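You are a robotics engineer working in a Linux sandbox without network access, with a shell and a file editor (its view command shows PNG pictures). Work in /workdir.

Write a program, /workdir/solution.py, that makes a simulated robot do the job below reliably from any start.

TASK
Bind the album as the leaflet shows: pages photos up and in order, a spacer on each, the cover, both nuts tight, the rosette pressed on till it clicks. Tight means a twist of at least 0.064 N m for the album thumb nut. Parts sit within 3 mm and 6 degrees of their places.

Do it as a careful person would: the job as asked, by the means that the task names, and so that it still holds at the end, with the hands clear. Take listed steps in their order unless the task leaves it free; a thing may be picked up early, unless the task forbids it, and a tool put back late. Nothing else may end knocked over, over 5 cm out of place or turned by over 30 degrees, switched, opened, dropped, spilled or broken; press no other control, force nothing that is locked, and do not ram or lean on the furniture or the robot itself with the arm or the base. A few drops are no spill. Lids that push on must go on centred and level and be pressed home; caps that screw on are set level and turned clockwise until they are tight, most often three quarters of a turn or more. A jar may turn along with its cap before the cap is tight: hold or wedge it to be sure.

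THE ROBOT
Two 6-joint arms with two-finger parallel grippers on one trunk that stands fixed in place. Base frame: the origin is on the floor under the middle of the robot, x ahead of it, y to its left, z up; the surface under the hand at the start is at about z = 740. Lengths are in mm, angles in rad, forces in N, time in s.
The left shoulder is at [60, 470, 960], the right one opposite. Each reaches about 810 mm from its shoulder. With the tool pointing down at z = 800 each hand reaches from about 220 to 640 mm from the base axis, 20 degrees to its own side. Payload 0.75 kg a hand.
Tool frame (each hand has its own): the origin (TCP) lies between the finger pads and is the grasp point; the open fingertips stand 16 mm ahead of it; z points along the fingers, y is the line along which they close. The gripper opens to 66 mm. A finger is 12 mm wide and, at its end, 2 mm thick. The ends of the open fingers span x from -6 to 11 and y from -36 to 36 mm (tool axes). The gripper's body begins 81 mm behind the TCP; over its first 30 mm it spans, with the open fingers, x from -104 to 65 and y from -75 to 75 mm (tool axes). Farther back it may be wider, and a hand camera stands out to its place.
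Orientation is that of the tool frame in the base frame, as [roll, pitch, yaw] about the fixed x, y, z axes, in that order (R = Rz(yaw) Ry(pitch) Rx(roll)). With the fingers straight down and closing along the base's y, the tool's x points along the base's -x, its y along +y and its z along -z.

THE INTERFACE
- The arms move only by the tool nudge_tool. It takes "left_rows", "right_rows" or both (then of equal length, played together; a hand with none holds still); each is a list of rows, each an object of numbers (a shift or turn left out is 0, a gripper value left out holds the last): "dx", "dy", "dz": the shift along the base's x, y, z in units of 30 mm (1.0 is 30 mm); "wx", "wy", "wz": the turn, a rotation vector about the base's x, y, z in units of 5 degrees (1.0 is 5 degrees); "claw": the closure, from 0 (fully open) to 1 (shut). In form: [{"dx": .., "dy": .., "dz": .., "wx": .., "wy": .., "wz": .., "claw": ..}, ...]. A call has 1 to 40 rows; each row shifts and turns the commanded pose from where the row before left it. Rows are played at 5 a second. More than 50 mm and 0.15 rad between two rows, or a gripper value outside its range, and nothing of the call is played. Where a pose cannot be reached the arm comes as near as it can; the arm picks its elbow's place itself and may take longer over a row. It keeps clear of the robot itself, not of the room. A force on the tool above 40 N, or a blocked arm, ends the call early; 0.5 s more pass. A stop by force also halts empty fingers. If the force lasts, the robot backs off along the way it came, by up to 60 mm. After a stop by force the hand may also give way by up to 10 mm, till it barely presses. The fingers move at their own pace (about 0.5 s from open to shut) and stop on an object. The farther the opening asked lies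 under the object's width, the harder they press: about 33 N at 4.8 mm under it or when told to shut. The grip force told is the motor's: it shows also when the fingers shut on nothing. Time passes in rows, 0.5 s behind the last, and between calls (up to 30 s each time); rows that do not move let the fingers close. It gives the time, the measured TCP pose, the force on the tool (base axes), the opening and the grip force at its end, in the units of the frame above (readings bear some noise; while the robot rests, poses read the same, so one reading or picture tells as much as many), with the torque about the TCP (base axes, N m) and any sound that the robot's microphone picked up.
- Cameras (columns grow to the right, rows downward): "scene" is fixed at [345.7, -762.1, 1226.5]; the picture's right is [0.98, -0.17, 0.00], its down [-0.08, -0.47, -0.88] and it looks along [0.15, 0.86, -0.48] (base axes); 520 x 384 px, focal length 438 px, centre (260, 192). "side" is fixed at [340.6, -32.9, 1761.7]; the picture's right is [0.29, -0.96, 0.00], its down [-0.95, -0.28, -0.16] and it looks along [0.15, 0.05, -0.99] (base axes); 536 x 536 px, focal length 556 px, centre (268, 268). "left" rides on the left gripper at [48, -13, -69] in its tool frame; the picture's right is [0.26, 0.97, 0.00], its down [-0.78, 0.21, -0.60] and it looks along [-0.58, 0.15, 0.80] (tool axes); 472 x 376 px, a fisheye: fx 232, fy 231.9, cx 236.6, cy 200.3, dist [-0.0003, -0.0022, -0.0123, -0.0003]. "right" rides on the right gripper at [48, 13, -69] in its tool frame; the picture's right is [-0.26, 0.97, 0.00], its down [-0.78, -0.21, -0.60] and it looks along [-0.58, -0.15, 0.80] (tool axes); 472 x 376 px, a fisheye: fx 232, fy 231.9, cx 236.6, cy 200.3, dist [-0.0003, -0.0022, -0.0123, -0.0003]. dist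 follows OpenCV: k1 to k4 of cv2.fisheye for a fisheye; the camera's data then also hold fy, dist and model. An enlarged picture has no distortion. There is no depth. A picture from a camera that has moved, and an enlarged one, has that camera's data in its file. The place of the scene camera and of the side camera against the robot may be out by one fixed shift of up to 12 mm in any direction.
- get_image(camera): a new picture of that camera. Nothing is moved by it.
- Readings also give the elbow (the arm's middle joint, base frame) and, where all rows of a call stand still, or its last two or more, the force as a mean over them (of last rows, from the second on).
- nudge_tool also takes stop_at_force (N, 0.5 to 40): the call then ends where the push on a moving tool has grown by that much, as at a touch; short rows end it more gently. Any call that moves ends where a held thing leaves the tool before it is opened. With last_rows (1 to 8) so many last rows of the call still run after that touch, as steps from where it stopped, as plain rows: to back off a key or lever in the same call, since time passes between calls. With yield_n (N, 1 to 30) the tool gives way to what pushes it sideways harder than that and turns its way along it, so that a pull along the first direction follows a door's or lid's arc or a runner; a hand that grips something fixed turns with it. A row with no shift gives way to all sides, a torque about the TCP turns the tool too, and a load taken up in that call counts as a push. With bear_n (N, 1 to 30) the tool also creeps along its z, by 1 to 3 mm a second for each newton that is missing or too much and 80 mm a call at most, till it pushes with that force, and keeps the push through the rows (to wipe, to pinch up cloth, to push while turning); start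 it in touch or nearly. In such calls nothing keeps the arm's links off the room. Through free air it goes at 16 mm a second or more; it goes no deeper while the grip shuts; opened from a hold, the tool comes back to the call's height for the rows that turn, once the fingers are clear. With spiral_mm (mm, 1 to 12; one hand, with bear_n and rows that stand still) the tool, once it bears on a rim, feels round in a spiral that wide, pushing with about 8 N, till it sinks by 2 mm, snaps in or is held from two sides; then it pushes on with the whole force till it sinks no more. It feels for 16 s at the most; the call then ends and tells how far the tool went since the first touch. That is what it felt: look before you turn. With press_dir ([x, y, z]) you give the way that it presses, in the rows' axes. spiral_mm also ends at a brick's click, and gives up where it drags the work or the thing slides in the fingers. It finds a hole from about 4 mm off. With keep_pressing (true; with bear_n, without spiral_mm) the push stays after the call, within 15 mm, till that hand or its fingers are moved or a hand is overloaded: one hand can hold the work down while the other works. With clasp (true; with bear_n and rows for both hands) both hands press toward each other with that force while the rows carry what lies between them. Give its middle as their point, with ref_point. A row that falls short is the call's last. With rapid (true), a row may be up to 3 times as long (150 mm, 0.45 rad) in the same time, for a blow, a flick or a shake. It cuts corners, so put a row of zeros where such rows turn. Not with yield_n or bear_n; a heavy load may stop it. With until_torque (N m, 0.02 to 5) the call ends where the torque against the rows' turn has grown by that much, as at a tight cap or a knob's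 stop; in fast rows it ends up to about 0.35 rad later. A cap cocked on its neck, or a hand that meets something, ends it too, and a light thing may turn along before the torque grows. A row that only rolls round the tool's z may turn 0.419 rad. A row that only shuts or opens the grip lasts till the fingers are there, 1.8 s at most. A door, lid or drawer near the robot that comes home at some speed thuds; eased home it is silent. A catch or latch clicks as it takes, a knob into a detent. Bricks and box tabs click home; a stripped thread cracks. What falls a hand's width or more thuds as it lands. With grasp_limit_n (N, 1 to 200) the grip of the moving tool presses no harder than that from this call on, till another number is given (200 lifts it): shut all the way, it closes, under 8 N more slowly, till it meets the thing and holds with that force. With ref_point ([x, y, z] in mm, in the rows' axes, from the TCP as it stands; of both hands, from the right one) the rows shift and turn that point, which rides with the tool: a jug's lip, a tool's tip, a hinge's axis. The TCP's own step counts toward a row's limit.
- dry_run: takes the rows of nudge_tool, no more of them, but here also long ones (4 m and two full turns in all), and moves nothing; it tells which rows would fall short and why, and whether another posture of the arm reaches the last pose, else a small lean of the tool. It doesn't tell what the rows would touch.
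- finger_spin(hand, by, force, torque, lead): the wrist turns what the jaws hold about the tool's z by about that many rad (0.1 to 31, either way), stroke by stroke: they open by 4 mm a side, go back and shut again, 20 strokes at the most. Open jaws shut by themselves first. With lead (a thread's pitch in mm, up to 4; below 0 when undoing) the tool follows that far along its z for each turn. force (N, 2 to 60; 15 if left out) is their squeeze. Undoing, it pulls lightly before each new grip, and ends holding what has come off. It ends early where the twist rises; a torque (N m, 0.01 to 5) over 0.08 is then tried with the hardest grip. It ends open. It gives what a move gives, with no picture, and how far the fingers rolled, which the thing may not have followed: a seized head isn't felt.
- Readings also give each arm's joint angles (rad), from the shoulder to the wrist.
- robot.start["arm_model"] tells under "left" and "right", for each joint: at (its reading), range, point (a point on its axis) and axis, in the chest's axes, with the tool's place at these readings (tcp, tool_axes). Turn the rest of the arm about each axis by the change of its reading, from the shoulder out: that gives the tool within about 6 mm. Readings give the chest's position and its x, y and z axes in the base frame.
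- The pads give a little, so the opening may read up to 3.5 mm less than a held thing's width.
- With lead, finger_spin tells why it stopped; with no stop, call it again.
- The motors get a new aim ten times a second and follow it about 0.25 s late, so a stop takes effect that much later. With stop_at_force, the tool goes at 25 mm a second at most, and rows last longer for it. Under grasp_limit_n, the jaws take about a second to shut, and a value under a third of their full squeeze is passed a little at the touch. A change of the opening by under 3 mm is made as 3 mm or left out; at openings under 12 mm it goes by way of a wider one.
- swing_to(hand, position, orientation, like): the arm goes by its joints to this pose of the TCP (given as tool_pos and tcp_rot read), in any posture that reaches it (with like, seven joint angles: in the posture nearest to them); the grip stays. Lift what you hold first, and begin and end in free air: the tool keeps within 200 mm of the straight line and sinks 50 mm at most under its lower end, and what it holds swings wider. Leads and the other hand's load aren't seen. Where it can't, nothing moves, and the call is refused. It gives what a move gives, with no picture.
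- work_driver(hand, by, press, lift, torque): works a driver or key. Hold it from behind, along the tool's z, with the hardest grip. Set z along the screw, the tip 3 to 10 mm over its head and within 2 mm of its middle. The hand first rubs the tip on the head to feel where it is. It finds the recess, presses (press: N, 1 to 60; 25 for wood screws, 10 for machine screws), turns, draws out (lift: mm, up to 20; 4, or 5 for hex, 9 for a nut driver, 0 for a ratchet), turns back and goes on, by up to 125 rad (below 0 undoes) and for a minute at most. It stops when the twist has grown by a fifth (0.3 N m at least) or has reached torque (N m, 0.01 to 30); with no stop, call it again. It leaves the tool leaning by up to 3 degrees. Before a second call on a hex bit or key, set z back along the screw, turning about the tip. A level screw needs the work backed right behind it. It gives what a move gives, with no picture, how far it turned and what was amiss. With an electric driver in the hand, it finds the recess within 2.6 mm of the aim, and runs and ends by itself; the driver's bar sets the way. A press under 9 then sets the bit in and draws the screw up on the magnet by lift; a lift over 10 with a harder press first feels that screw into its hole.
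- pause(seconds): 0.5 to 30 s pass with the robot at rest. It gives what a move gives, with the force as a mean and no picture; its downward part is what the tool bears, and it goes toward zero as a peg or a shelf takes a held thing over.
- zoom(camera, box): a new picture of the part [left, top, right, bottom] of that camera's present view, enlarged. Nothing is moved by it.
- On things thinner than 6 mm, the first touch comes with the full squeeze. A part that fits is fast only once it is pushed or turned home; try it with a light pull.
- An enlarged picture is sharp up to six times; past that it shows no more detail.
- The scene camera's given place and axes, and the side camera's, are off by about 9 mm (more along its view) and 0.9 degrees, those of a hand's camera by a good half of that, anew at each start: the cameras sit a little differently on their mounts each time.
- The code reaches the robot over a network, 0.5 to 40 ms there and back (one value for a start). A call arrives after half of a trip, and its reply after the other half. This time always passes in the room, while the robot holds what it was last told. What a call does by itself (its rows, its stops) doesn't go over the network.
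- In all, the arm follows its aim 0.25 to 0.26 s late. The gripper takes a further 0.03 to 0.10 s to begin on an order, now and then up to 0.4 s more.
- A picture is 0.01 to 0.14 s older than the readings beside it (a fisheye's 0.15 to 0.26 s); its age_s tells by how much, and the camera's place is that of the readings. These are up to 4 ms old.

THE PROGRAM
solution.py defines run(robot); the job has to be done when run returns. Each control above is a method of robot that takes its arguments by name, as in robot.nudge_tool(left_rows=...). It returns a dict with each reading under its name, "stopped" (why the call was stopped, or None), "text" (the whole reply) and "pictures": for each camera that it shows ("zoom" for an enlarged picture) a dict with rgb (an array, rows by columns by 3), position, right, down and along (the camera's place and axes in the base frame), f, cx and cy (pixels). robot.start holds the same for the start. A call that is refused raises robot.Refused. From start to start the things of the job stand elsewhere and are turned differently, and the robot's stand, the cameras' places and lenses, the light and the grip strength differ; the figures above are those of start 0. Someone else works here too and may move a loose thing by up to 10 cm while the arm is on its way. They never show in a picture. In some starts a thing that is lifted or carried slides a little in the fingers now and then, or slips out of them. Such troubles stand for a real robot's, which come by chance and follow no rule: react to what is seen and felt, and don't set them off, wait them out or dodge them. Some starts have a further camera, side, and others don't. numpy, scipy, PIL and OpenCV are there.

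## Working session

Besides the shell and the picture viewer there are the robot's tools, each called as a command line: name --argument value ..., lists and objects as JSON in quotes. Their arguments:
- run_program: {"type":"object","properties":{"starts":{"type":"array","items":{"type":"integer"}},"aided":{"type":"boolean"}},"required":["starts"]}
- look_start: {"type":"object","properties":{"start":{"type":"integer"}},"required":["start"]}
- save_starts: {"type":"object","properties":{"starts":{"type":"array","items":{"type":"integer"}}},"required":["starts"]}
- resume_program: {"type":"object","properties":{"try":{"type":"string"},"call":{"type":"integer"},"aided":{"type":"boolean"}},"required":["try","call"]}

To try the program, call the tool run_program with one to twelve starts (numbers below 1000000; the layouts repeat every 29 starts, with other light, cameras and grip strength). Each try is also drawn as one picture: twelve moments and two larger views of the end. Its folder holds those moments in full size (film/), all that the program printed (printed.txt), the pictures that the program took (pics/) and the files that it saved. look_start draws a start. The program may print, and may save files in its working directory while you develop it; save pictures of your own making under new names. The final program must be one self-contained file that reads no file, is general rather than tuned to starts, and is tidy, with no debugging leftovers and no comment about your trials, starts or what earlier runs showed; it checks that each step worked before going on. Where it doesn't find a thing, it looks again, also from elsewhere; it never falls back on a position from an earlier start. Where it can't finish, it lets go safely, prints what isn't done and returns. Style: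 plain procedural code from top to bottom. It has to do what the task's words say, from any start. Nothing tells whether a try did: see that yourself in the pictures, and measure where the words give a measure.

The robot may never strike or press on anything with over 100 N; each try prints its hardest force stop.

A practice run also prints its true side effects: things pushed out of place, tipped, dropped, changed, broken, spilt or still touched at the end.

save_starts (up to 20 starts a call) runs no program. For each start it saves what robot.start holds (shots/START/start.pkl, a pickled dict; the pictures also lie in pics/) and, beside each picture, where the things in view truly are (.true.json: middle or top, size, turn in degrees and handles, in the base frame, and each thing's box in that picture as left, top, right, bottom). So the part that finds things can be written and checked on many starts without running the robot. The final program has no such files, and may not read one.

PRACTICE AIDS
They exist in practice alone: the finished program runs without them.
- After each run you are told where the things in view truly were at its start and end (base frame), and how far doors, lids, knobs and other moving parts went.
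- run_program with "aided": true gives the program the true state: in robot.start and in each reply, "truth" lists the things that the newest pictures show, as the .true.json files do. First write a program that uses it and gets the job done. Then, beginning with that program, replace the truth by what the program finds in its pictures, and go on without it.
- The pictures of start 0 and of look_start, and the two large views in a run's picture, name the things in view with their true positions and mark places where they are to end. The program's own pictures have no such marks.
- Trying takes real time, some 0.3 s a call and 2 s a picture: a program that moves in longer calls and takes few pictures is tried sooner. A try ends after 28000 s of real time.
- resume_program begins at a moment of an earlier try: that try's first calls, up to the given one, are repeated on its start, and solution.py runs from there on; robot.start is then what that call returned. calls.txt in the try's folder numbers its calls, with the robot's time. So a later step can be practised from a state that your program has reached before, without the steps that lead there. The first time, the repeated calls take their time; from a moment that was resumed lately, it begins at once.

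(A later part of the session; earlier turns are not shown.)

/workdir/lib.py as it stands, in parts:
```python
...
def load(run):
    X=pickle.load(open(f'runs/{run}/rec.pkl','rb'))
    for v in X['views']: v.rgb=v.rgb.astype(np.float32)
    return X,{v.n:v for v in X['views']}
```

```bash
cd /workdir && cat > t72.py <<'E'
import pickle, sys, re, numpy as np
np.set_printoptions(suppress=True, linewidth=220, precision=1)
for run in sys.argv[1:]:
    D=pickle.load(open('runs/%s/rec.pkl'%run,'rb')); R=D['rec']
    print('==',run); last=None; n=0
    for i,(k,kw,r) in enumerate(R):
        if k!='nudge_tool' or i+2>=len(R): continue
        h='left' if 'left_rows' in kw else 'right'
        if r[h+'_opening']<19 and r[h+'_opening']>15 and r[h+'_grasp_force']>25 and 'claw' not in kw[h+'_rows'][-1]: n+=1
        if len(kw[h+'_rows'])==2 and abs(kw[h+'_rows'][0].get('claw',0)-(1-32/66))<1e-3 and R[i+1][0]=='swing_to' and R[i+2][0]=='get_image':
            p0=np.array(R[i-1][2][h+'_tool_pos']);p1=np.array(r[h+'_tool_pos'])
            rad=p0[:2]-[60,470 if h=='left' else -470]; d=np.linalg.norm(rad); rad/=d; M=np.array([[*rad,0],[-rad[1],rad[0],0],[0,0,1]])
            T=R[i+2][2].get('truth',[]); b=[np.array(t['centre']) for t in T if 'back cover' in t['name']]
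            b=b[0] if b else np.zeros(3)
            q=R[i-1][2][h+'_joint angles']
            print(i,h,'R %d'%d,'n',n,'q2 %.2f q4 %.2f'%(q[1],q[3]),'jump rtz',M@(p1-p0),'F',M@R[i-1][2][h+'_force'],'album',b,'drift rtz',M@(b-last) if last is not None else '')
            last=b;n=0
E
python3 t72.py 037_start23 037_start3 037_start27 037_start5 | cut -c1-190
```

```text
== 037_start23
361 right R 681 n 0 q2 1.17 q4 0.64 jump rtz [-0.3 -0.3 -0.7] F [-14.6  -1.9   4. ] album [506.   0. 765.] drift rtz 
378 right R 681 n 0 q2 1.18 q4 0.62 jump rtz [-0.3  4.3 -1.1] F [-14.8  -3.6   2.5] album [504.   0. 765.] drift rtz [-1.4  1.4  0. ]
395 right R 681 n 0 q2 1.18 q4 0.63 jump rtz [ 0.1 -0.  -0.1] F [-16.4  -3.1   1.5] album [504.   1. 765.] drift rtz [0.7 0.7 0. ]
412 right R 681 n 0 q2 1.16 q4 0.65 jump rtz [ 0.2 -0.9  0.5] F [-15.8  -3.    0.4] album [503.   1. 765.] drift rtz [-0.7  0.7  0. ]
429 right R 680 n 0 q2 1.17 q4 0.64 jump rtz [ 0.1 -1.3  0.8] F [-16.1  -2.6   1.4] album [502.   1. 765.] drift rtz [-0.7  0.7  0. ]
446 right R 679 n 0 q2 1.16 q4 0.66 jump rtz [ 0.8 -1.4 -1.4] F [-14.3  -2.6   0.9] album [501.   2. 765.] drift rtz [0.  1.4 0. ]
457 right R 679 n 0 q2 1.15 q4 0.68 jump rtz [ 0.4 -0.6  0.7] F [-14.2  -2.4   1.4] album [501.   2. 765.] drift rtz [0. 0. 0.]
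468 right R 679 n 0 q2 1.16 q4 0.65 jump rtz [ 0.5 -0.7  1.1] F [-14.8  -1.8   2.3] album [501.   3. 765.] drift rtz [0.7 0.7 0. ]
479 right R 679 n 0 q2 1.15 q4 0.68 jump rtz [ 0.1 -0.9  0.7] F [-15.   -2.1   1.5] album [500.   3. 765.] drift rtz [-0.7  0.7  0. ]
490 right R 679 n 0 q2 1.16 q4 0.65 jump rtz [ 0.6 -0.4  1.4] F [-14.8  -2.7   2. ] album [500.   3. 765.] drift rtz [0. 0. 0.]
501 right R 679 n 0 q2 1.16 q4 0.66 jump rtz [ 0.2 -0.1  0. ] F [-15.2  -2.    1.3] album [499.   4. 765.] drift rtz [0.  1.4 0. ]
512 right R 679 n 0 q2 1.15 q4 0.67 jump rtz [ 0.1 -0.2  0. ] F [-13.3  -1.8   0.7] album [497.   4. 765.] drift rtz [-1.4  1.5  0. ]
523 right R 678 n 0 q2 1.16 q4 0.67 jump rtz [ 0.3 -0.4  1.4] F [-15.4  -2.2   1. ] album [496.   5. 765.] drift rtz [0.  1.4 0. ]
586 right R 629 n 0 q2 1.20 q4 0.54 jump rtz [0.3 0.4 0.3] F [-20.6  -3.7   2.6] album [496.   5. 765.] drift rtz [0. 0. 0.]
597 right R 630 n 0 q2 1.20 q4 0.56 jump rtz [-1.1  4.2 -3. ] F [-13.1  -4.8   4. ] album [496.   5. 765.] drift rtz [0. 0. 0.]
608 right R 630 n 0 q2 1.19 q4 0.57 jump rtz [-1.2  3.2 -3.9] F [-14.   -4.3   2.8] album [496.   5. 765.] drift rtz [0. 0. 0.]
619 right R 631 n 0 q2 1.20 q4 0.55 jump rtz [-0.7 10.3 -0.6] F [-16.6  -4.5   1. ] album [496.   6. 765.] drift rtz [0.8 0.6 0. ]
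630 right R 631 n 0 q2 1.21 q4 0.55 jump rtz [-0.3  5.1 -0.1] F [-2.4 -1.7  0.4] album [495.   5. 765.] drift rtz [-1.4  0.2  0. ]
641 right R 630 n 0 q2 1.19 q4 0.58 jump rtz [-1.1  6.5  0.2] F [-14.3  -4.7   1.3] album [495.   6. 765.] drift rtz [0.8 0.6 0. ]
648 right R 629 n 0 q2 1.19 q4 0.57 jump rtz [-0.5  7.8 -0.4] F [-13.3  -4.7   0.8] album [495.   5. 765.] drift rtz [-0.8 -0.6  0. ]
655 right R 630 n 0 q2 1.21 q4 0.54 jump rtz [-0.2  7.8 -0.2] F [-5.  -2.  -0.2] album [495.   6. 765.] drift rtz [0.8 0.6 0. ]
662 right R 630 n 0 q2 1.20 q4 0.56 jump rtz [-0.3  7.7 -0.4] F [-13.4  -4.6   1.5] album [495.   6. 765.] drift rtz [0. 0. 0.]
669 right R 630 n 0 q2 1.20 q4 0.56 jump rtz [0.3 8.1 1. ] F [-14.4  -3.5   2.1] album [495.   6. 765.] drift rtz [0. 0. 0.]
676 right R 630 n 0 q2 1.20 q4 0.54 jump rtz [0.7 7.  5.6] F [-15.7  -4.6  -0.5] album [495.   6. 765.] drift rtz [0. 0. 0.]
683 right R 630 n 0 q2 1.18 q4 0.58 jump rtz [-0.3 -1.1 -0.1] F [-14.5  -1.5   2.7] album [491.   7. 768.] drift rtz [-1.6  3.8  3. ]
690 right R 632 n 0 q2 1.20 q4 0.55 jump rtz [-0.  -0.3 -1.1] F [-12.   -2.    4.2] album [489.   5. 768.] drift rtz [-2.8  0.4  0. ]
697 right R 627 n 0 q2 1.17 q4 0.61 jump rtz [-0.   0.4 -0.5] F [-13.6  -2.8   3.1] album [488.   5. 768.] drift rtz [-0.6  0.8  0. ]
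704 right R 626 n 0 q2 1.16 q4 0.63 jump rtz [-0.1  1.4  0.3] F [-11.7  -4.3   5.2] album [486.   5. 768.] drift rtz [-1.2  1.6  0. ]
711 right R 625 n 1 q2 1.17 q4 0.61 jump rtz [0.2 5.5 0. ] F [-10.1  -4.1   4.2] album [481.   6. 768.] drift rtz [-2.2  4.6  0. ]
718 right R 623 n 0 q2 1.17 q4 0.61 jump rtz [0.5 4.6 0. ] F [-14.7  -4.6   3.5] album [475.   6. 768.] drift rtz [-3.6  4.8  0. ]
725 right R 619 n 1 q2 1.14 q4 0.68 jump rtz [-0.   5.5  0.2] F [-11.8  -4.5   3.8] album [467.   6. 769.] drift rtz [-4.8  6.4  1. ]
759 left R 587 n 0 q2 0.73 q4 1.42 jump rtz [0.5 1.3 0.5] F [ 8.  -0.5 -3.3] album [459. -20. 770.] drift rtz [ 14.3 -23.1   1. ]
765 left R 596 n 1 q2 1.20 q4 0.48 jump rtz [ 0.7 -2.1  5.5] F [-14.9   3.2   4.3] album [395.   1. 767.] drift rtz [-57.6 -34.9  -3. ]
== 037_start3
399 right R 678 n 0 q2 0.96 q4 1.07 jump rtz [-0.2  0.1  0. ] F [11.7 -0.2 -3.1] album [506.   0. 765.] drift rtz 
418 right R 681 n 0 q2 0.98 q4 1.03 jump rtz [ 0.3 -5.   0.4] F [ 8.2  0.5 -1.9] album [504.   1. 765.] drift rtz [-0.7  2.1  0. ]
437 right R 680 n 0 q2 0.97 q4 1.04 jump rtz [ 0.4 -5.9  0.7] F [ 3.3  1.2 -2. ] album [502.   1. 765.] drift rtz [-1.4  1.4  0. ]
456 right R 678 n 0 q2 0.97 q4 1.05 jump rtz [ 0.3 -6.7  0.4] F [5.6 0.4 0. ] album [499.   0. 765.] drift rtz [-2.8  1.5  0. ]
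475 right R 677 n 0 q2 0.96 q4 1.06 jump rtz [ 1.5 -6.2  1.7] F [ 8.6 -0.2 -1.1] album [497.   0. 765.] drift rtz [-1.4  1.4  0. ]
494 right R 674 n 0 q2 0.95 q4 1.08 jump rtz [ 0.3 -7.4  0.4] F [ 9.3  0.9 -1.6] album [495.   0. 765.] drift rtz [-1.4  1.4  0. ]
507 right R 672 n 0 q2 0.95 q4 1.10 jump rtz [-0.1 -5.5  0.2] F [10.4  1.  -2. ] album [492.   0. 765.] drift rtz [-2.1  2.2  0. ]
518 right R 672 n 0 q2 0.94 q4 1.10 jump rtz [ 0.2 -5.2  0.2] F [ 7.9  0.8 -3.8] album [490.   0. 765.] drift rtz [-1.4  1.4  0. ]
529 right R 670 n 0 q2 0.94 q4 1.12 jump rtz [-0.1 -5.2  0.1] F [10.2  0.1 -2.2] album [487.   0. 765.] drift rtz [-2.1  2.2  0. ]
540 right R 668 n 0 q2 0.93 q4 1.12 jump rtz [ 0.9 -5.   0. ] F [ 5.1  1.2 -2.5] album [485.   1. 765.] drift rtz [-0.6  2.1  0. ]
551 right R 668 n 0 q2 0.93 q4 1.14 jump rtz [-0.1 -6.2  0.1] F [ 7.   1.2 -0.9] album [483.   1. 765.] drift rtz [-1.4  1.5  0. ]
562 right R 665 n 0 q2 0.92 q4 1.15 jump rtz [ 0.2 -4.   0.4] F [ 3.3  0.1 -3.3] album [481.   0. 765.] drift rtz [-2.1  0.8  0. ]
573 right R 664 n 0 q2 0.92 q4 1.16 jump rtz [-0.1 -4.2  0.4] F [13.2  0.5 -5.4] album [478.   0. 765.] drift rtz [-2.   2.2  0. ]
586 right R 662 n 0 q2 0.91 q4 1.17 jump rtz [-0.1 -5.4 -0.1] F [10.   0.1 -3.5] album [475.  -1. 765.] drift rtz [-2.8  1.5  0. ]
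597 right R 660 n 0 q2 0.90 q4 1.19 jump rtz [-0.7 -5.7 -0.9] F [12.9  0.  -4.3] album [472.  -1. 765.] drift rtz [-2.   2.2  0. ]
608 right R 658 n 0 q2 0.90 q4 1.20 jump rtz [-0.2 -5.9 -0.1] F [ 9.6 -0.3 -3.9] album [470.  -1. 765.] drift rtz [-1.4  1.5  0. ]
== 037_start27
515 left R 618 n 0 q2 0.81 q4 1.28 jump rtz [ 0.1 -0.1  0.2] F [ 6.5 -0.  -3.4] album [505.  50. 765.] drift rtz 
528 left R 620 n 0 q2 0.83 q4 1.26 jump rtz [-0.1  0.   0. ] F [11.4 -0.7 -3.6] album [505.  50. 765.] drift rtz [0. 0. 0.]
541 left R 620 n 0 q2 0.83 q4 1.26 jump rtz [ 0.9 -0.9  1.4] F [13.2 -0.7 -5. ] album [505.  50. 765.] drift rtz [0. 0. 0.]
554 left R 619 n 0 q2 0.83 q4 1.26 jump rtz [ 0.9 -1.2  1.7] F [10.7  0.  -5.2] album [504.  50. 765.] drift rtz [-0.8 -0.6  0. ]
567 left R 617 n 0 q2 0.82 q4 1.28 jump rtz [-0.6 -1.5  0.3] F [13.5  0.2 -4.8] album [504.  51. 765.] drift rtz [-0.6  0.8  0. ]
580 left R 617 n 0 q2 0.82 q4 1.28 jump rtz [ 0.6 -1.3  1.5] F [14.3  0.4 -5.2] album [504.  51. 765.] drift rtz [0. 0. 0.]
589 left R 619 n 0 q2 0.83 q4 1.26 jump rtz [ 0.6 -0.7  2.7] F [11.7  0.2 -4.7] album [504.  50. 765.] drift rtz [ 0.6 -0.8  0. ]
598 left R 619 n 0 q2 0.82 q4 1.28 jump rtz [-0.3 -4.9  0.3] F [ 8.7  1.2 -4.5] album [504.  51. 765.] drift rtz [-0.6  0.8  0. ]
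607 left R 617 n 0 q2 0.82 q4 1.28 jump rtz [ 0.8 -2.1  0.9] F [ 8.2 -0.  -5.6] album [504.  51. 765.] drift rtz [0. 0. 0.]
616 left R 617 n 0 q2 0.82 q4 1.28 jump rtz [-0.5 -1.6  0.1] F [ 2.5  0.4 -4.4] album [504.  51. 765.] drift rtz [0. 0. 0.]
625 left R 618 n 0 q2 0.82 q4 1.27 jump rtz [ 0.8 -0.8  1.8] F [12.5  0.6 -4.6] album [504.  51. 765.] drift rtz [0. 0. 0.]
634 left R 618 n 0 q2 0.82 q4 1.28 jump rtz [-0.  -0.4  0.2] F [12.9  0.7 -5.2] album [504.  51. 765.] drift rtz [0. 0. 0.]
643 left R 618 n 0 q2 0.82 q4 1.28 jump rtz [ 0.9 -0.9  1.9] F [13.8 -0.3 -5. ] album [504.  51. 765.] drift rtz [0. 0. 0.]
652 left R 618 n 0 q2 0.82 q4 1.28 jump rtz [ 0.  -0.5  0.5] F [13.6 -1.2 -4.5] album [504.  51. 765.] drift rtz [0. 0. 0.]
712 left R 557 n 0 q2 0.64 q4 1.62 jump rtz [ 1.  -1.1  0.9] F [ 6.4 -1.1 -3.9] album [505.  50. 765.] drift rtz [ 1.4 -0.   0. ]
724 left R 557 n 0 q2 0.65 q4 1.62 jump rtz [-0.1 -0.6  0. ] F [ 8.6 -0.8 -3.6] album [504.  51. 765.] drift rtz [-1.4  0.   0. ]
733 left R 557 n 0 q2 0.65 q4 1.61 jump rtz [ 0.9 -1.1  1. ] F [ 6.1 -0.7 -3.2] album [503.  51. 765.] drift rtz [-0.7 -0.7  0. ]
742 left R 555 n 0 q2 0.65 q4 1.62 jump rtz [0.6 0.5 0. ] F [ 7.3 -2.2 -2.2] album [501.  52. 765.] drift rtz [-2.1 -0.7  0. ]
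751 left R 554 n 0 q2 0.65 q4 1.62 jump rtz [0.2 0.5 0.2] F [ 5.1 -1.9 -1.9] album [501.  52. 765.] drift rtz [0. 0. 0.]
760 left R 554 n 0 q2 0.65 q4 1.63 jump rtz [0.4 2.1 0.3] F [ 3.9 -0.8 -1.6] album [500.  52. 765.] drift rtz [-0.7 -0.7  0. ]
767 left R 554 n 0 q2 0.65 q4 1.63 jump rtz [0.7 2.5 0.4] F [ 4.1 -0.3 -3.7] album [499.  53. 765.] drift rtz [-1.4  0.   0. ]
774 left R 552 n 0 q2 0.64 q4 1.63 jump rtz [2.1 1.5 1.5] F [ 2.5 -0.5 -0.8] album [498.  53. 765.] drift rtz [-0.7 -0.7  0. ]
781 left R 552 n 0 q2 0.64 q4 1.63 jump rtz [2.3 2.  1.5] F [ 1.8 -0.8  0.4] album [498.  53. 765.] drift rtz [0. 0. 0.]
788 left R 552 n 0 q2 0.64 q4 1.65 jump rtz [0.2 0.4 0.2] F [ 9.2 -1.9 -4.9] album [497.  54. 765.] drift rtz [-1.4  0.   0. ]
793 left R 557 n 0 q2 0.64 q4 1.63 jump rtz [-0.6  0.1 -0.1] F [ 1.9 -0.4  0.8] album [496.  55. 765.] drift rtz [-1.4  0.   0. ]
800 left R 547 n 0 q2 0.63 q4 1.66 jump rtz [0.1 0.6 0.3] F [ 7.6 -0.6 -3.2] album [495.  55. 765.] drift rtz [-0.7 -0.7  0. ]
807 left R 546 n 0 q2 0.62 q4 1.67 jump rtz [0.1 0.6 0.3] F [ 9.7 -1.8 -4. ] album [493.  56. 765.] drift rtz [-2.1 -0.7  0. ]
== 037_start5
515 left R 686 n 0 q2 0.97 q4 1.06 jump rtz [ 0.8 -0.1  0.7] F [ 8.4 -0.8 -2.6] album [555.  -1. 765.] drift rtz 
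534 left R 689 n 0 q2 0.99 q4 1.02 jump rtz [ 0.1 -0.6  0.4] F [10.7  0.  -5.6] album [554.   0. 765.] drift rtz [-1.4  0.1  0. ]
553 left R 688 n 0 q2 0.99 q4 1.02 jump rtz [ 0.1 -1.6  0.6] F [10.6 -0.8 -5.6] album [555.   0. 765.] drift rtz [0.8 0.6 0. ]
572 left R 688 n 0 q2 0.99 q4 1.02 jump rtz [-0.1 -2.9  0.7] F [15.4 -0.1 -5.8] album [555.   0. 765.] drift rtz [0. 0. 0.]
591 left R 689 n 0 q2 0.99 q4 1.02 jump rtz [ 0.2 -2.9  0.6] F [10.9  0.7 -4.1] album [554.   0. 765.] drift rtz [-0.8 -0.6  0. ]
610 left R 688 n 0 q2 0.99 q4 1.02 jump rtz [ 0.1 -4.6  0.5] F [ 7.1  1.1 -6.4] album [554.   0. 765.] drift rtz [0. 0. 0.]
621 left R 686 n 0 q2 0.98 q4 1.03 jump rtz [ 0.3 -3.1  0.5] F [ 9.3  0.2 -5.9] album [554.   0. 765.] drift rtz [0. 0. 0.]
632 left R 688 n 0 q2 0.99 q4 1.02 jump rtz [ 0.3 -1.7  0.6] F [15.4  0.5 -4.5] album [554.   0. 765.] drift rtz [0. 0. 0.]
643 left R 688 n 0 q2 0.99 q4 1.02 jump rtz [-0.1 -3.   0.5] F [ 6.3  1.  -5.6] album [555.   0. 765.] drift rtz [0.8 0.6 0. ]
654 left R 689 n 0 q2 0.99 q4 1.01 jump rtz [-0.1 -2.7  0.5] F [10.4  0.8 -5. ] album [554.   0. 765.] drift rtz [-0.8 -0.6  0. ]
665 left R 688 n 0 q2 0.99 q4 1.02 jump rtz [ 0.2 -3.1  0.3] F [14.2 -0.2 -4.6] album [554.   0. 765.] drift rtz [0. 0. 0.]
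676 left R 687 n 0 q2 0.99 q4 1.02 jump rtz [ 0.1 -1.5  0.5] F [ 8.8 -0.6 -5.4] album [554.   0. 765.] drift rtz [0. 0. 0.]
687 left R 688 n 0 q2 0.99 q4 1.02 jump rtz [ 0.2 -1.2  0.5] F [10.9 -0.  -6.2] album [554.   0. 765.] drift rtz [0. 0. 0.]
698 left R 688 n 0 q2 0.99 q4 1.02 jump rtz [-0.  -1.6  0.4] F [12.1 -0.  -6.4] album [554.   0. 765.] drift rtz [0. 0. 0.]
709 left R 688 n 0 q2 0.99 q4 1.02 jump rtz [-0.3 -2.8  0.6] F [14.8  0.8 -5. ] album [554.   0. 765.] drift rtz [0. 0. 0.]
720 left R 688 n 0 q2 0.99 q4 1.01 jump rtz [ 0.3 -2.2  0.4] F [ 9.1 -0.  -4.6] album [554.   0. 765.] drift rtz [0. 0. 0.]
731 left R 688 n 0 q2 0.99 q4 1.03 jump rtz [ 0.2 -1.2  1.8] F [16.1  0.  -4.8] album [554.   0. 765.] drift rtz [0. 0. 0.]
742 left R 687 n 0 q2 0.99 q4 1.03 jump rtz [ 0.1 -1.6  0.8] F [13.9 -0.2 -4.4] album [554.   0. 765.] drift rtz [0. 0. 0.]
753 left R 688 n 0 q2 0.99 q4 1.02 jump rtz [-0.1 -2.1  0.5] F [10.1  0.3 -5.2] album [554.   0. 765.] drift rtz [0. 0. 0.]
775 right R 663 n 0 q2 1.16 q4 0.67 jump rtz [-1.  -0.5 -2.1] F [-14.  -3.   3.] album [555.   0. 765.] drift rtz [ 0.7 -0.7  0. ]
790 right R 665 n 0 q2 1.17 q4 0.65 jump rtz [ 0.   2.8 -0.2] F [-15.6  -3.5   1.9] album [554.   0. 765.] drift rtz [-0.7  0.7  0. ]
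805 right R 664 n 0 q2 1.16 q4 0.67 jump rtz [ 0.1  1.8 -0.1] F [-16.7  -2.8   3.6] album [555.   1. 765.] drift rtz [ 1.4 -0.1  0. ]
820 right R 664 n 0 q2 1.17 q4 0.64 jump rtz [-0.1  0.4 -0.1] F [-8.8 -2.   1.4] album [554.   1. 765.] drift rtz [-0.7  0.7  0. ]
835 right R 663 n 0 q2 1.16 q4 0.67 jump rtz [1.  2.  1.6] F [-14.9  -3.6   1.8] album [554.   1. 765.] drift rtz [0. 0. 0.]
850 right R 664 n 0 q2 1.16 q4 0.67 jump rtz [1.8 2.  3. ] F [-17.   -3.9   2. ] album [554.   2. 765.] drift rtz [0.7 0.7 0. ]
859 right R 664 n 0 q2 1.16 q4 0.66 jump rtz [0.9 2.  1.8] F [-17.1  -3.8   1.7] album [553.   2. 765.] drift rtz [-0.7  0.7  0. ]
868 right R 664 n 0 q2 1.16 q4 0.65 jump rtz [ 0.1  2.5 -0.1] F [-15.3  -3.    1.1] album [553.   2. 765.] drift rtz [0. 0. 0.]
877 right R 664 n 0 q2 1.17 q4 0.65 jump rtz [0.8 3.4 1.5] F [-16.4  -3.9   1.9] album [553.   2. 765.] drift rtz [0. 0. 0.]
886 right R 663 n 0 q2 1.16 q4 0.66 jump rtz [ 0.6  0.4 -0.2] F [-17.  -4.   1.] album [553.   2. 765.] drift rtz [0. 0. 0.]
895 right R 664 n 0 q2 1.16 q4 0.66 jump rtz [0.9 3.1 1.5] F [-16.3  -4.7   0.8] album [552.   3. 765.] drift rtz [0.1 1.4 0. ]
904 right R 664 n 0 q2 1.16 q4 0.65 jump rtz [0.6 5.9 0.8] F [-10.6  -2.4   0.7] album [552.   2. 765.] drift rtz [-0.7 -0.7  0. ]
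913 right R 664 n 0 q2 1.16 q4 0.66 jump rtz [0.4 6.3 0.6] F [-16.   -5.2   1.4] album [552.   3. 765.] drift rtz [0.7 0.7 0. ]
922 right R 663 n 0 q2 1.16 q4 0.66 jump rtz [1.  5.1 1.8] F [-15.5  -4.7   0.7] album [552.   3. 765.] drift rtz [0. 0. 0.]
931 right R 664 n 0 q2 1.17 q4 0.65 jump rtz [0.6 5.8 0.9] F [-5.6 -2.6  1.8] album [551.   3. 765.] drift rtz [-0.7  0.7  0. ]
```

```bash
cd /workdir && f=runs/037_start6/printed.txt; n=$(grep -n "CHECKPOINT stack_up front" $f | cut -d: -f1); tail -n +$n $f | cut -c1-220 | head -50; for r in runs/037_start*; do echo == $r; grep -A8 "^  post \|^  stud " $r/printed.txt | grep -v hold | grep "post\|above\| in \|stud" | cut -c1-100 | head -16; done
```

```text
CHECKPOINT stack_up front cover call 381 real 1271
  plan nut 15.5 right [31, 0, 0, -2.5] 0.0 (array([-125.,  -74.,    0.]), np.float64(0.0)) hind 0.0
  sight nut 1.0 [0.3 0.4 0.1 7.4 4.7 0. ]
  pick nut [ 0.2 -0.1  0.5 -2.1  3.2 -1.5] [ 0.3  0.1  0.4 -2.4  3.1  1.2] 17.1
  release [-0.4 -1.  -0.8 -4.6 -1.4  0.8]
  plan nut 9.5 left [31, 0, 0, -2.5] -8.0 None hind 0.0
  sight nut 1.0 [-0.2 -1.  -0.2  3.5 -2.6 -0. ]
  pick nut [ 0.2 -0.8 -0.4  2.8 -0.   1. ] [-0.2  0.1 -1.8  3.3  2.2  2.8] 17.1
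  hold 1.0 [-0.2  0.1 -0.  -0.3 -0.6 -0. ] 17.1
  post 0.96 [0.6 0.  0. ] 21
  above [-0.1  0.5 12.1 -0.9 -0.4  4.7]
  above [-1.1  0.4  0.9  6.   8.4 -4.5]
  hold 1.0 [ 0.   0.  -0.  -0.2 -0.1 -0. ] 17.1
  hold 1.0 [ 0.1  0.1 -0.  -0.  -0.2 -0. ] 17.1
  in [  4.4   1.1   4.1  -2.2 -10.   -1. ]
  above [ 5.2  4.1 18.  -1.3 -7.2  8.9]
  above [ 8.6  9.5  4.5  5.3 -2.5 17. ]
  hold 1.0 [ 0.3 -0.  -0.  -0.4 -0.6 -0. ] 17.1
  hold 1.0 [ 0.8 -0.   0.  -0.4 -0.3  0. ] 17.1
  in [ 10.1   6.3   4.2  -0.8 -14.2   9.1]
  above [4.1 5.7 9.2 5.8 1.3 9. ]
  above [ 3.2  2.   8.6 -5.1 -5.2  5.2]
  hold 1.0 [ 0.1  0.  -0.  -0.6 -0.7 -0. ] 17.1
  hold 1.0 [ 0.3  0.   0.  -0.3 -0.6  0. ] 17.1
  in [  4.7   3.3   3.9  -0.3 -11.1  11.7]
  above [ 1.1  1.9 11.2  4.   2.3  4.9]
  above [ 2.3  2.   5.6 -3.2 -2.1  4. ]
  hold 1.0 [ 0.1 -0.  -0.  -0.1 -0.2 -0. ] 17.1
  hold 1.0 [ 0.1  0.  -0.  -0.6 -0.6 -0. ] 17.1
  in [  3.9   1.2   3.9   0.7 -13.5   2.8]
  above [ 1.7  1.9 12.5  3.6  2.2  3.8]
  above [ 1.5 -0.8  8.  -5.4 -5.9 -1.9]
  hold 1.0 [ 0.1  0.  -0.  -0.5 -0.3 -0. ] 17.1
  hold 1.0 [ 0.2  0.  -0.   0.   0.3 -0. ] 17.1
  in [  5.7   1.7   3.6   0.2 -18.5   4.3]
   [call 438 nudge_tool] stopped in row 9 (left hand): the held thing left the tool; the commanded pose is now the measured one
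  LOOK FOR nut [-62. -45.  70.]
  found nut True 1.0 [  9.2 -47.6  36.4] [ 31.6 -49.6   0. ] [-0.  4.] T [  5 -47  47] y9 t6 | T [  -6 -408    0] y-9 t0 |
  plan nut 20.6 left [36, 0, 0, -2.5] -53.0 None hind 6.1
  sight nut 0.38 [ 2.6  1.4 -0.8 -0.5  2.  -0. ]
  LOOK FOR nut [ 34. -54.  36.]
  found nut True 0.98 [  4.4 -47.8  36.4] [ -3.8 -48.8   0. ] [-0.  2.] T [  5 -47  47] y9 t6 | T [  -6 -408    0] y-9 t0 |
  plan nut 18.2 right [39, 0, 0, -2.5] 67.0 (array([-125.,  -74.,    0.]), np.float64(0.0)) hind 0.1
  fallen? 486.5625 [6.1 6.5] 0.02 [1.   0.09] [12.3 12.1]
  sight nut 0.46 [12.1  8.5  0.6  2.8 -2.5  0. ]
  sight nut 0.46 [14.5 14.2  5.9  1.1  4.6  0. ]
  sight nut 0.5 [-1.2 -2.2  0.   3.  -0.4  0. ]
  sight nut 0.42 [13.7  9.6 -4.7  5.1 -2.4  0. ]
  LOOK FOR nut [ -4. -44.  39.]
  found nut True 1.0 [  5.9 -47.2  34.5] [  6.7 -44.2   0. ] [-0.  0.] T [  5 -47  47] y9 t6 | T [  -6 -408    0] y-9 t0 |
== runs/037_start0
  post 0.9 [ 0.2 -0.2  0. ] 23
  above [-0.3 -0.  14.2  3.   0.7  1.5]
  above [-1.3  0.6  1.8  2.4  3.5  0.5]
  in [ 0.3 -0.1 -1.2 -1.7 -2.6 -3.2]
  post 0.95 [0.6 0.4 0. ] 31
  above [ 0.   0.3 12.1  0.1  1.2  3. ]
  above [ 0.1 -0.   8.6  2.1  0.8 -2.1]
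  in [-0.1 -1.  -1.1 -3.1 -8.4  0.1]
  stud 0.89 [1.  0.6 5. ]
  above [-0.8 -0.3 11.2 -0.5  0.6 -3.6]
  above [ 0.1 -1.1  5.9 -2.5  3.9  1.9]
  in [ 0.5  0.1 -5.3  1.4 -2.  -1.4]
== runs/037_start13
  post 0.93 [0.2 0.2 0. ] 19
  above [-0.5 -1.7 11.9 -3.6  3.6 -2.9]
  above [ 0.  -0.   5.  -2.8  0.1 -0.6]
  in [-0.  -0.6  0.   5.3 -1.9 -0.8]
  post 0.94 [0.4 0.4 0. ] 27
  above [  2.1  -1.9  12.5  -3.2  -1.1 -11. ]
  above [-2.   0.7  5.8  2.6  3.9  8.3]
  in [-0.9  1.2 -0.6 -4.2  0.1  4.3]
  post 0.93 [0.8 0.6 0. ] 28
  above [ 1.4 -0.6 12.3 -3.1 -2.1 -2.2]
  above [-2.4 -0.7  3.9 -2.3  7.6  3. ]
  in [ 1.3  0.2 -0.3 -1.3 -7.4 -3.3]
  post 0.91 [ 1.2 -0.4  0. ] 28
  above [ 0.2 -1.3 11.5 -3.9 -0.2 -3.4]
  above [ 0.8  0.8  6.5  3.4 -3.5 -0.2]
  in [ 0.5  1.5  0.2  4.4 -3.3  1. ]
== runs/037_start23
  post 0.91 [0.2 0.2 0. ] 14
  above [-0.3  0.4 12.5 -1.8 -2.7  4.7]
  above [ 0.4 -2.5  3.1 -5.2  3.3 -9.4]
  in [ 0.3 -0.1 -1.6  1.1  1.9  0.3]
  post 0.88 [0.2 0.2 0. ] 23
  above [ 0.1  0.4 13.5  1.  -3.3  3.9]
  above [ 0.4 -0.6  5.5  0.9  3.2 -6. ]
  in [ 0.4  0.3 -1.5 -1.  -3.1  4.3]
  post 0.0 [-2.6 -3.2  0. ] 30
  above [-0.1  0.1 13.7  1.7 -0.3  1.8]
  above [ 0.8  2.7 -1.5  6.2  2.4 -1.1]
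  in [-3.  -1.9 -2.8  1.1  2.8 -2.1]
  above [0.3 2.7 7.8 8.  4.8 4.3]
  above [-0.8 -0.2  4.5 -2.1  2.4 -2. ]
== runs/037_start27
  post 0.94 [-0.2 -0.6  0. ] 21
  above [ 0.1  1.6 12.6  3.1  1.7  4.6]
  above [-0.5 -0.5  3.6 -0.9 -1.2 -3.9]
  in [ 0.6  0.  -1.7 -1.5 -0.7  1.9]
  post 0.55 [-0.4  0.2  0. ] 31
  above [ 0.1 -1.  15.4 -4.5 -3.6 -0.7]
  above [-0.2  1.2  3.7  2.1  1.3  3.3]
  in [ 0.3 -0.2 -0.7 -1.  -1.9 -2.7]
  stud 0.8 [0.  0.4 5. ]
  above [ 0.4 -1.4 11.6 -3.3  1.7 -6.4]
  above [-0.1 -0.6  5.4  0.3  2.6  1.6]
  in [ 0.2  0.3 -2.9  1.  -4.2  3.7]
  above [ 0.6 -1.2 12.2 -4.4  0.5  0.7]
  above [ 0.1 -0.2  4.2 -0.1  2.1  1.8]
== runs/037_start3
  post 0.93 [-0.2  0.   0. ] 12
  above [ 0.  -2.7  5.5 -8.9  4.9 -3.1]
  above [-1.   0.9 10.4  2.9 -1.2  6.6]
  in [ 0.2  0.2 -2.3  2.   1.9 -3.1]
== runs/037_start5
  post 0.93 [0.2 0.2 0. ] 13
  above [-0.4  0.2 10.5 -0.1  1.3 -0.5]
  above [ 1.5  0.5 12.8 -1.5 -3.7  3.5]
  in [ 1.3 -0.7 -1.9 -1.6 -3.3 -4.1]
  post 0.93 [0.8 0.6 0. ] 16
  above [-0.5 -2.9  9.  -7.   7.2 -1.9]
  above [ 0.3  0.3  7.4 -0.8 -2.7 -1.2]
  in [-0.1  0.6 -1.4  2.4 -4.3  3.8]
  stud 0.86 [1.6 0.8 5. ]
  above [ 0.6 -1.3 12.1  0.   1.3 -1.5]
  above [-0.4 -0.3  5.8 -4.4 -0.5 -2. ]
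  in [-0.3 -0.5 -4.5 -2.2  2.8 -2.6]
== runs/037_start6
  post 0.96 [0.6 0.  0. ] 21
  above [-0.1  0.5 12.1 -0.9 -0.4  4.7]
  above [-1.1  0.4  0.9  6.   8.4 -4.5]
  in [  4.4   1.1   4.1  -2.2 -10.   -1. ]
  above [ 5.2  4.1 18.  -1.3 -7.2  8.9]
  above [ 8.6  9.5  4.5  5.3 -2.5 17. ]
== runs/037_start8
  post 0.91 [0.4 0.2 0. ] 27
  above [-0.6  1.2 12.7  3.3  5.2 -0.9]
  above [-0.1  0.2  5.9 -0.4 -1.3  4.9]
  in [-0.4 -0.5 -1.5  4.4 -2.3 -2.8]
  post 0.95 [0.4 0.8 0. ] 31
  above [-1.  -0.1 11.1 -4.3  3.7  1.2]
  above [ 1.   1.1  6.8  6.1 -2.6 -0.3]
  in [-0.3 -0.2 -1.2 -3.1 -1.  -2.1]
  stud 0.87 [-0.6  0.6  5. ]
  above [-1.4 -1.4 10.  -9.   2.2  2. ]
  above [-0.2  0.4  6.9  3.9 -2.4 -0.2]
  in [ 0.9 -0.7 -4.9 -7.1 -2.5 -0.5]
== runs/037_start9
```

```bash
cd /workdir && tail -n 40 runs/037_start9/printed.txt | cut -c1-220; f=runs/037_start3/printed.txt; grep -n "found nut\|found ros" $f | cut -c1-200; tail -n 30 $f | cut -c1-200; cat t42.py
```

```text
  sight green page 0.96 [ 1.4  1.1 -2.4 -1.9  2.1  0.6]
  pick green page [-0.9  0.6 -1.2 10.7 23.5  5.7] [-1.2 -0.  -1.4  9.4 24.9  2.6] 55.1
  hold 0.98 [ 0.   0.1 -0.5  6.8 11.5  4.8] 55.1
  above [ 0.9 -0.4  6.6 -4.3  1.1  3.4]
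  hold 1.0 [ 0.3 -0.   0.2 -0.4  8.5 -1.1] 55.1
  hold 0.91 [ 0.  -0.   0.3  4.5  4.9 -0.9] 55.1
  in [-0.5  1.4 -5.3  7.1  2.6 -0.4]
  hold 0.95 [-0.3  0.   0.2  3.5 -2.7  1.7] 55.1
  down [25.2  0.7] [-0.7  0.1 24.8  5.3 -6.6 -1.5]
  release [-0.  -0.8  6.  -7.2 -4.9 -1. ]
  posts 0.69 0.39 [[40.0, 20.0], [-39.2, 20.6]]
  seated 0.98 [2.4 0.7] [ 0.  -0.3  1.2 -3.4 31.8 -9.3]
CHECKPOINT stack_up green page call 257 real 770
  plan spacer 7.4 right [31, 0, 0, 3] 0.0 (array([-216., -170.,   -6.]), np.float64(-52.0)) hind 0.0
  sight spacer 1.0 [-0.2  0.2 -0.1  3.7 -4.9 -4.1]
  pick spacer [ 0.6  0.7  0.8  3.1 -1.1 -1.6] [-0.4 -0.7  0.1 -4.1  3.7 -1.3] 14.8
  release [-0.6 -0.7  2.4 -3.8  2.4 -4.6]
  plan spacer 0.2 left [31, 0, 0, 3] -52.0 None hind 0.0
  sight spacer 0 [ 7.5 -9.4  0.   0.   0.   0. ]
  LOOK FOR spacer [-217. -171.   22.]
  found spacer False 0.86 [-225.1 -118.3    1.4] [-225.1 -118.3    1.4] [132.   1.] T [-224 -118   -5] y-48 t0 |
  plan spacer 0.2 left [31, 0, 0, 3] -48.0 None hind 0.0
  sight spacer 0.97 [ 1.1  0.2 -7.9 -0.8 -6.5 -3.1]
  pick spacer [ 0.  -0.6 -0.1  2.3  5.4  1.1] [-0.6 -0.4 -0.4  5.1  5.3 -1.3] 14.8
   [call 287 nudge_tool] stopped in row 14 (left hand): the held thing left the tool; the commanded pose is now the measured one
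  LOOK FOR spacer [-115.  -41.   41.]
  found spacer False 1.0 [-120.2  -42.6    4. ] [-120.2  -42.6    4. ] [159.   1.] T [-121  -43    6] y-21 t32 |
  posts 0.68 0.63 [[40.0, 19.8], [-40.2, 19.8]]
  NOT SEEN [(np.float64(0.86), array([37.6,  3.3])), (np.float64(0.9), array([29.5,  1.3]))]
  plan spacer 1.3 left [31, -24, 0, 3] -21.0 None hind 0.0
  sight spacer 0.82 [ -0.2   0.3  -0.4  26.  -19.4   2.1]
  pick spacer [ 0.4  0.2 -0.1  5.4 -1.1  0.9] [-1.   0.2 -0.8  5.8  4.1  3.6] 2.3
  plan spacer 1.3 left [31, -24, 0, 3] -21.0 None hind 0.0
  sight spacer 0.38 [ 1.2 -8.4 -6.   1.5 -8.9 -2.4]
  sight spacer 0.3 [-2.5 -0.2 -2.4  3.7  8.1 -4.5]
  LOOK FOR spacer [-142.  -33.   37.]
Stopped: not found: spacer
Not done: spacer, pink page, spacer, blue page, spacer, front cover, nut, nut, rosette
calls 421 real 1090 18:22 18:40 
............................................................................................................................................................................................................................
21:  found rosette False 0.98 [  29.1 -139.8   -0.2] [  28.9 -139.7    0. ] [-0.  1.] T [ 138 -246    6] y118 t0 |
23:  found nut False 1.0 [  37.2 -347.1    0.5] [  37.8 -347.2    0. ] [0. 0.] T [  38 -347    6] y214 t0 | T [-228 -427    0] y-74 t0 |
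24:  found nut False 1.0 [-120.8  -27.2   -0.3] [-120.9  -27.     0. ] [0. 0.] T [  38 -347    6] y214 t0 | T [-228 -427    0] y-74 t0 |
  nut 1.0 [-0.2 -0.7] 31.2 [-522.4    0.8] [518  20 783] -142 0 | [478   0 765] -90 0 |
  tight? 6.24 0.62 31.4 0.06 [ 2. -1. -5. -3.  1.  2.] [ 4. -4.  0.]
   shut [ 0.8 -0.6 -0.2] 16.8  turn 32.0 [ 0.1  1.4 -0.9] 0.04 1392.1 [517  19 783] -142 0 | [477   0 765] -90 0 |
   shut [0.2 0.3 0.2] 16.8  turn 31.0 [-0.4  0.9 -1.3] 0.05 1397.7 [517  19 783] -142 0 | [476   0 765] -90 0 |
   shut [0.2 0.4 0.4] 16.8  turn 31.0 [-0.6  1.1 -1.5] 0.09 1403.3 [516  19 783] -142 0 | [476   0 765] -90 0 |
   shut [-0.4  0.1 -0.2] 16.8  turn 32.0 [-0.4  1.7 -1. ] 0.01 1409.0 [516  19 784] -142 0 | [476  -1 765] -90 0 |
   shut [-0.8  0.3 -0.1] 16.8  turn 31.0 [-1.   1.8 -0.9] 0.03 1414.6 [516  19 783] -142 0 | [475  -1 765] -90 0 |
  nut 1.0 [0.1 0. ] 31.5 [-519.4    1.1] [516  19 783] -142 0 | [475  -1 765] -90 0 |
  tight? 6.68 0.45 31.4 0.1 [ 2. -3.  0. -1. -3. -1.] [ 4. -4.  0.]
   shut [ 1.1 -0.7  0.5] 16.8  turn 32.0 [-0.1  0.7 -1.2] 0.08 1422.0 [514  19 783] -142 0 | [474  -1 765] -90 0 |
   shut [ 0.4 -0.6  0.1] 16.8  turn 31.0 [-0.5  0.9 -1.9] 0.06 1427.7 [514  19 783] -142 0 | [473  -1 765] -90 0 |
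   shut [-0.1 -0.8 -0.3] 16.9  turn 31.0 [-0.4  1.6 -1.3] 0.06 1433.3 [513  19 783] -142 0 | [473  -1 765] -90 0 |
   shut [-0.5  0.8  0.4] 16.8  turn 31.0 [-0.9  1.6 -1.6] 0.06 1438.7 [513  19 783] -142 0 | [473  -1 765] -90 0 |
  nut 1.0 [-0.1 -0. ] 31.3 [-517.     1.4] [513  19 783] -141 0 | [472  -1 765] -90 0 |
  tight? 7.03 0.44 31.3 0.131 [ 2.  0. -5. -3.  2.  1.] [ 4. -4.  0.]
   shut [ 0.4 -0.4  0.2] 16.8  turn 31.0 [-0.3  1.1 -1.1] 0.02 1446.2 [511  19 783] -142 0 | [471  -1 765] -90 0 |
   shut [0.1 0.3 0.4] 16.8  turn 31.0 [-0.1  1.6 -1.6] 0.07 1451.8 [511  19 783] -142 0 | [471  -1 765] -90 0 |
   shut [-0.7  0.6 -0.1] 16.8  turn 32.0 [-0.8  1.7 -1.2] 0.1 1457.2 [510  19 783] -142 0 | [470  -1 765] -90 0 |
   shut [-1.   0.2 -1. ] 16.8  turn 32.0 [-0.3  2.4 -0.4] 0.07 1462.8 [510  19 783] -142 0 | [470  -1 765] -90 0 |
  nut 1.0 [-0.  0.] 31.2 [-514.6    1.3] [510  19 783] -142 0 | [470  -1 765] -90 0 |
  tight? 7.38 0.19 31.3 0.136 [ 1. -0. -4. -2.  1.  2.] [ 4. -4.  0.]
CHECKPOINT screw_on nut call 611 real 3969
  plan nut 10.3 left [31, 0, 0, -2.5] 15.0 None hind 2.6
  sight nut 0.67 [ 4.1 -0.5  3.  -6.7  1.5  0. ]
  LOOK FOR nut [-119.  -27.   32.]
  locate right 563 0.83 0.18 [ 2.7 -2.3  2.2 -6.1 -8.  -1.6]
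Stopped: not found: nut
Not done: nut, rosette
calls 732 real 4157 18:22 19:32 
........................................................................................................................................................................................................
from lib import *
run=sys.argv[1]
X,V=load(run)
ims=[cv2.resize(V[int(n)].picture['rgb'],None,fx=1.5,fy=1.5,interpolation=cv2.INTER_CUBIC) for n in sys.argv[2:]]
mont(ims,min(3,len(ims)),'v/a.png',sys.argv[2:])
```

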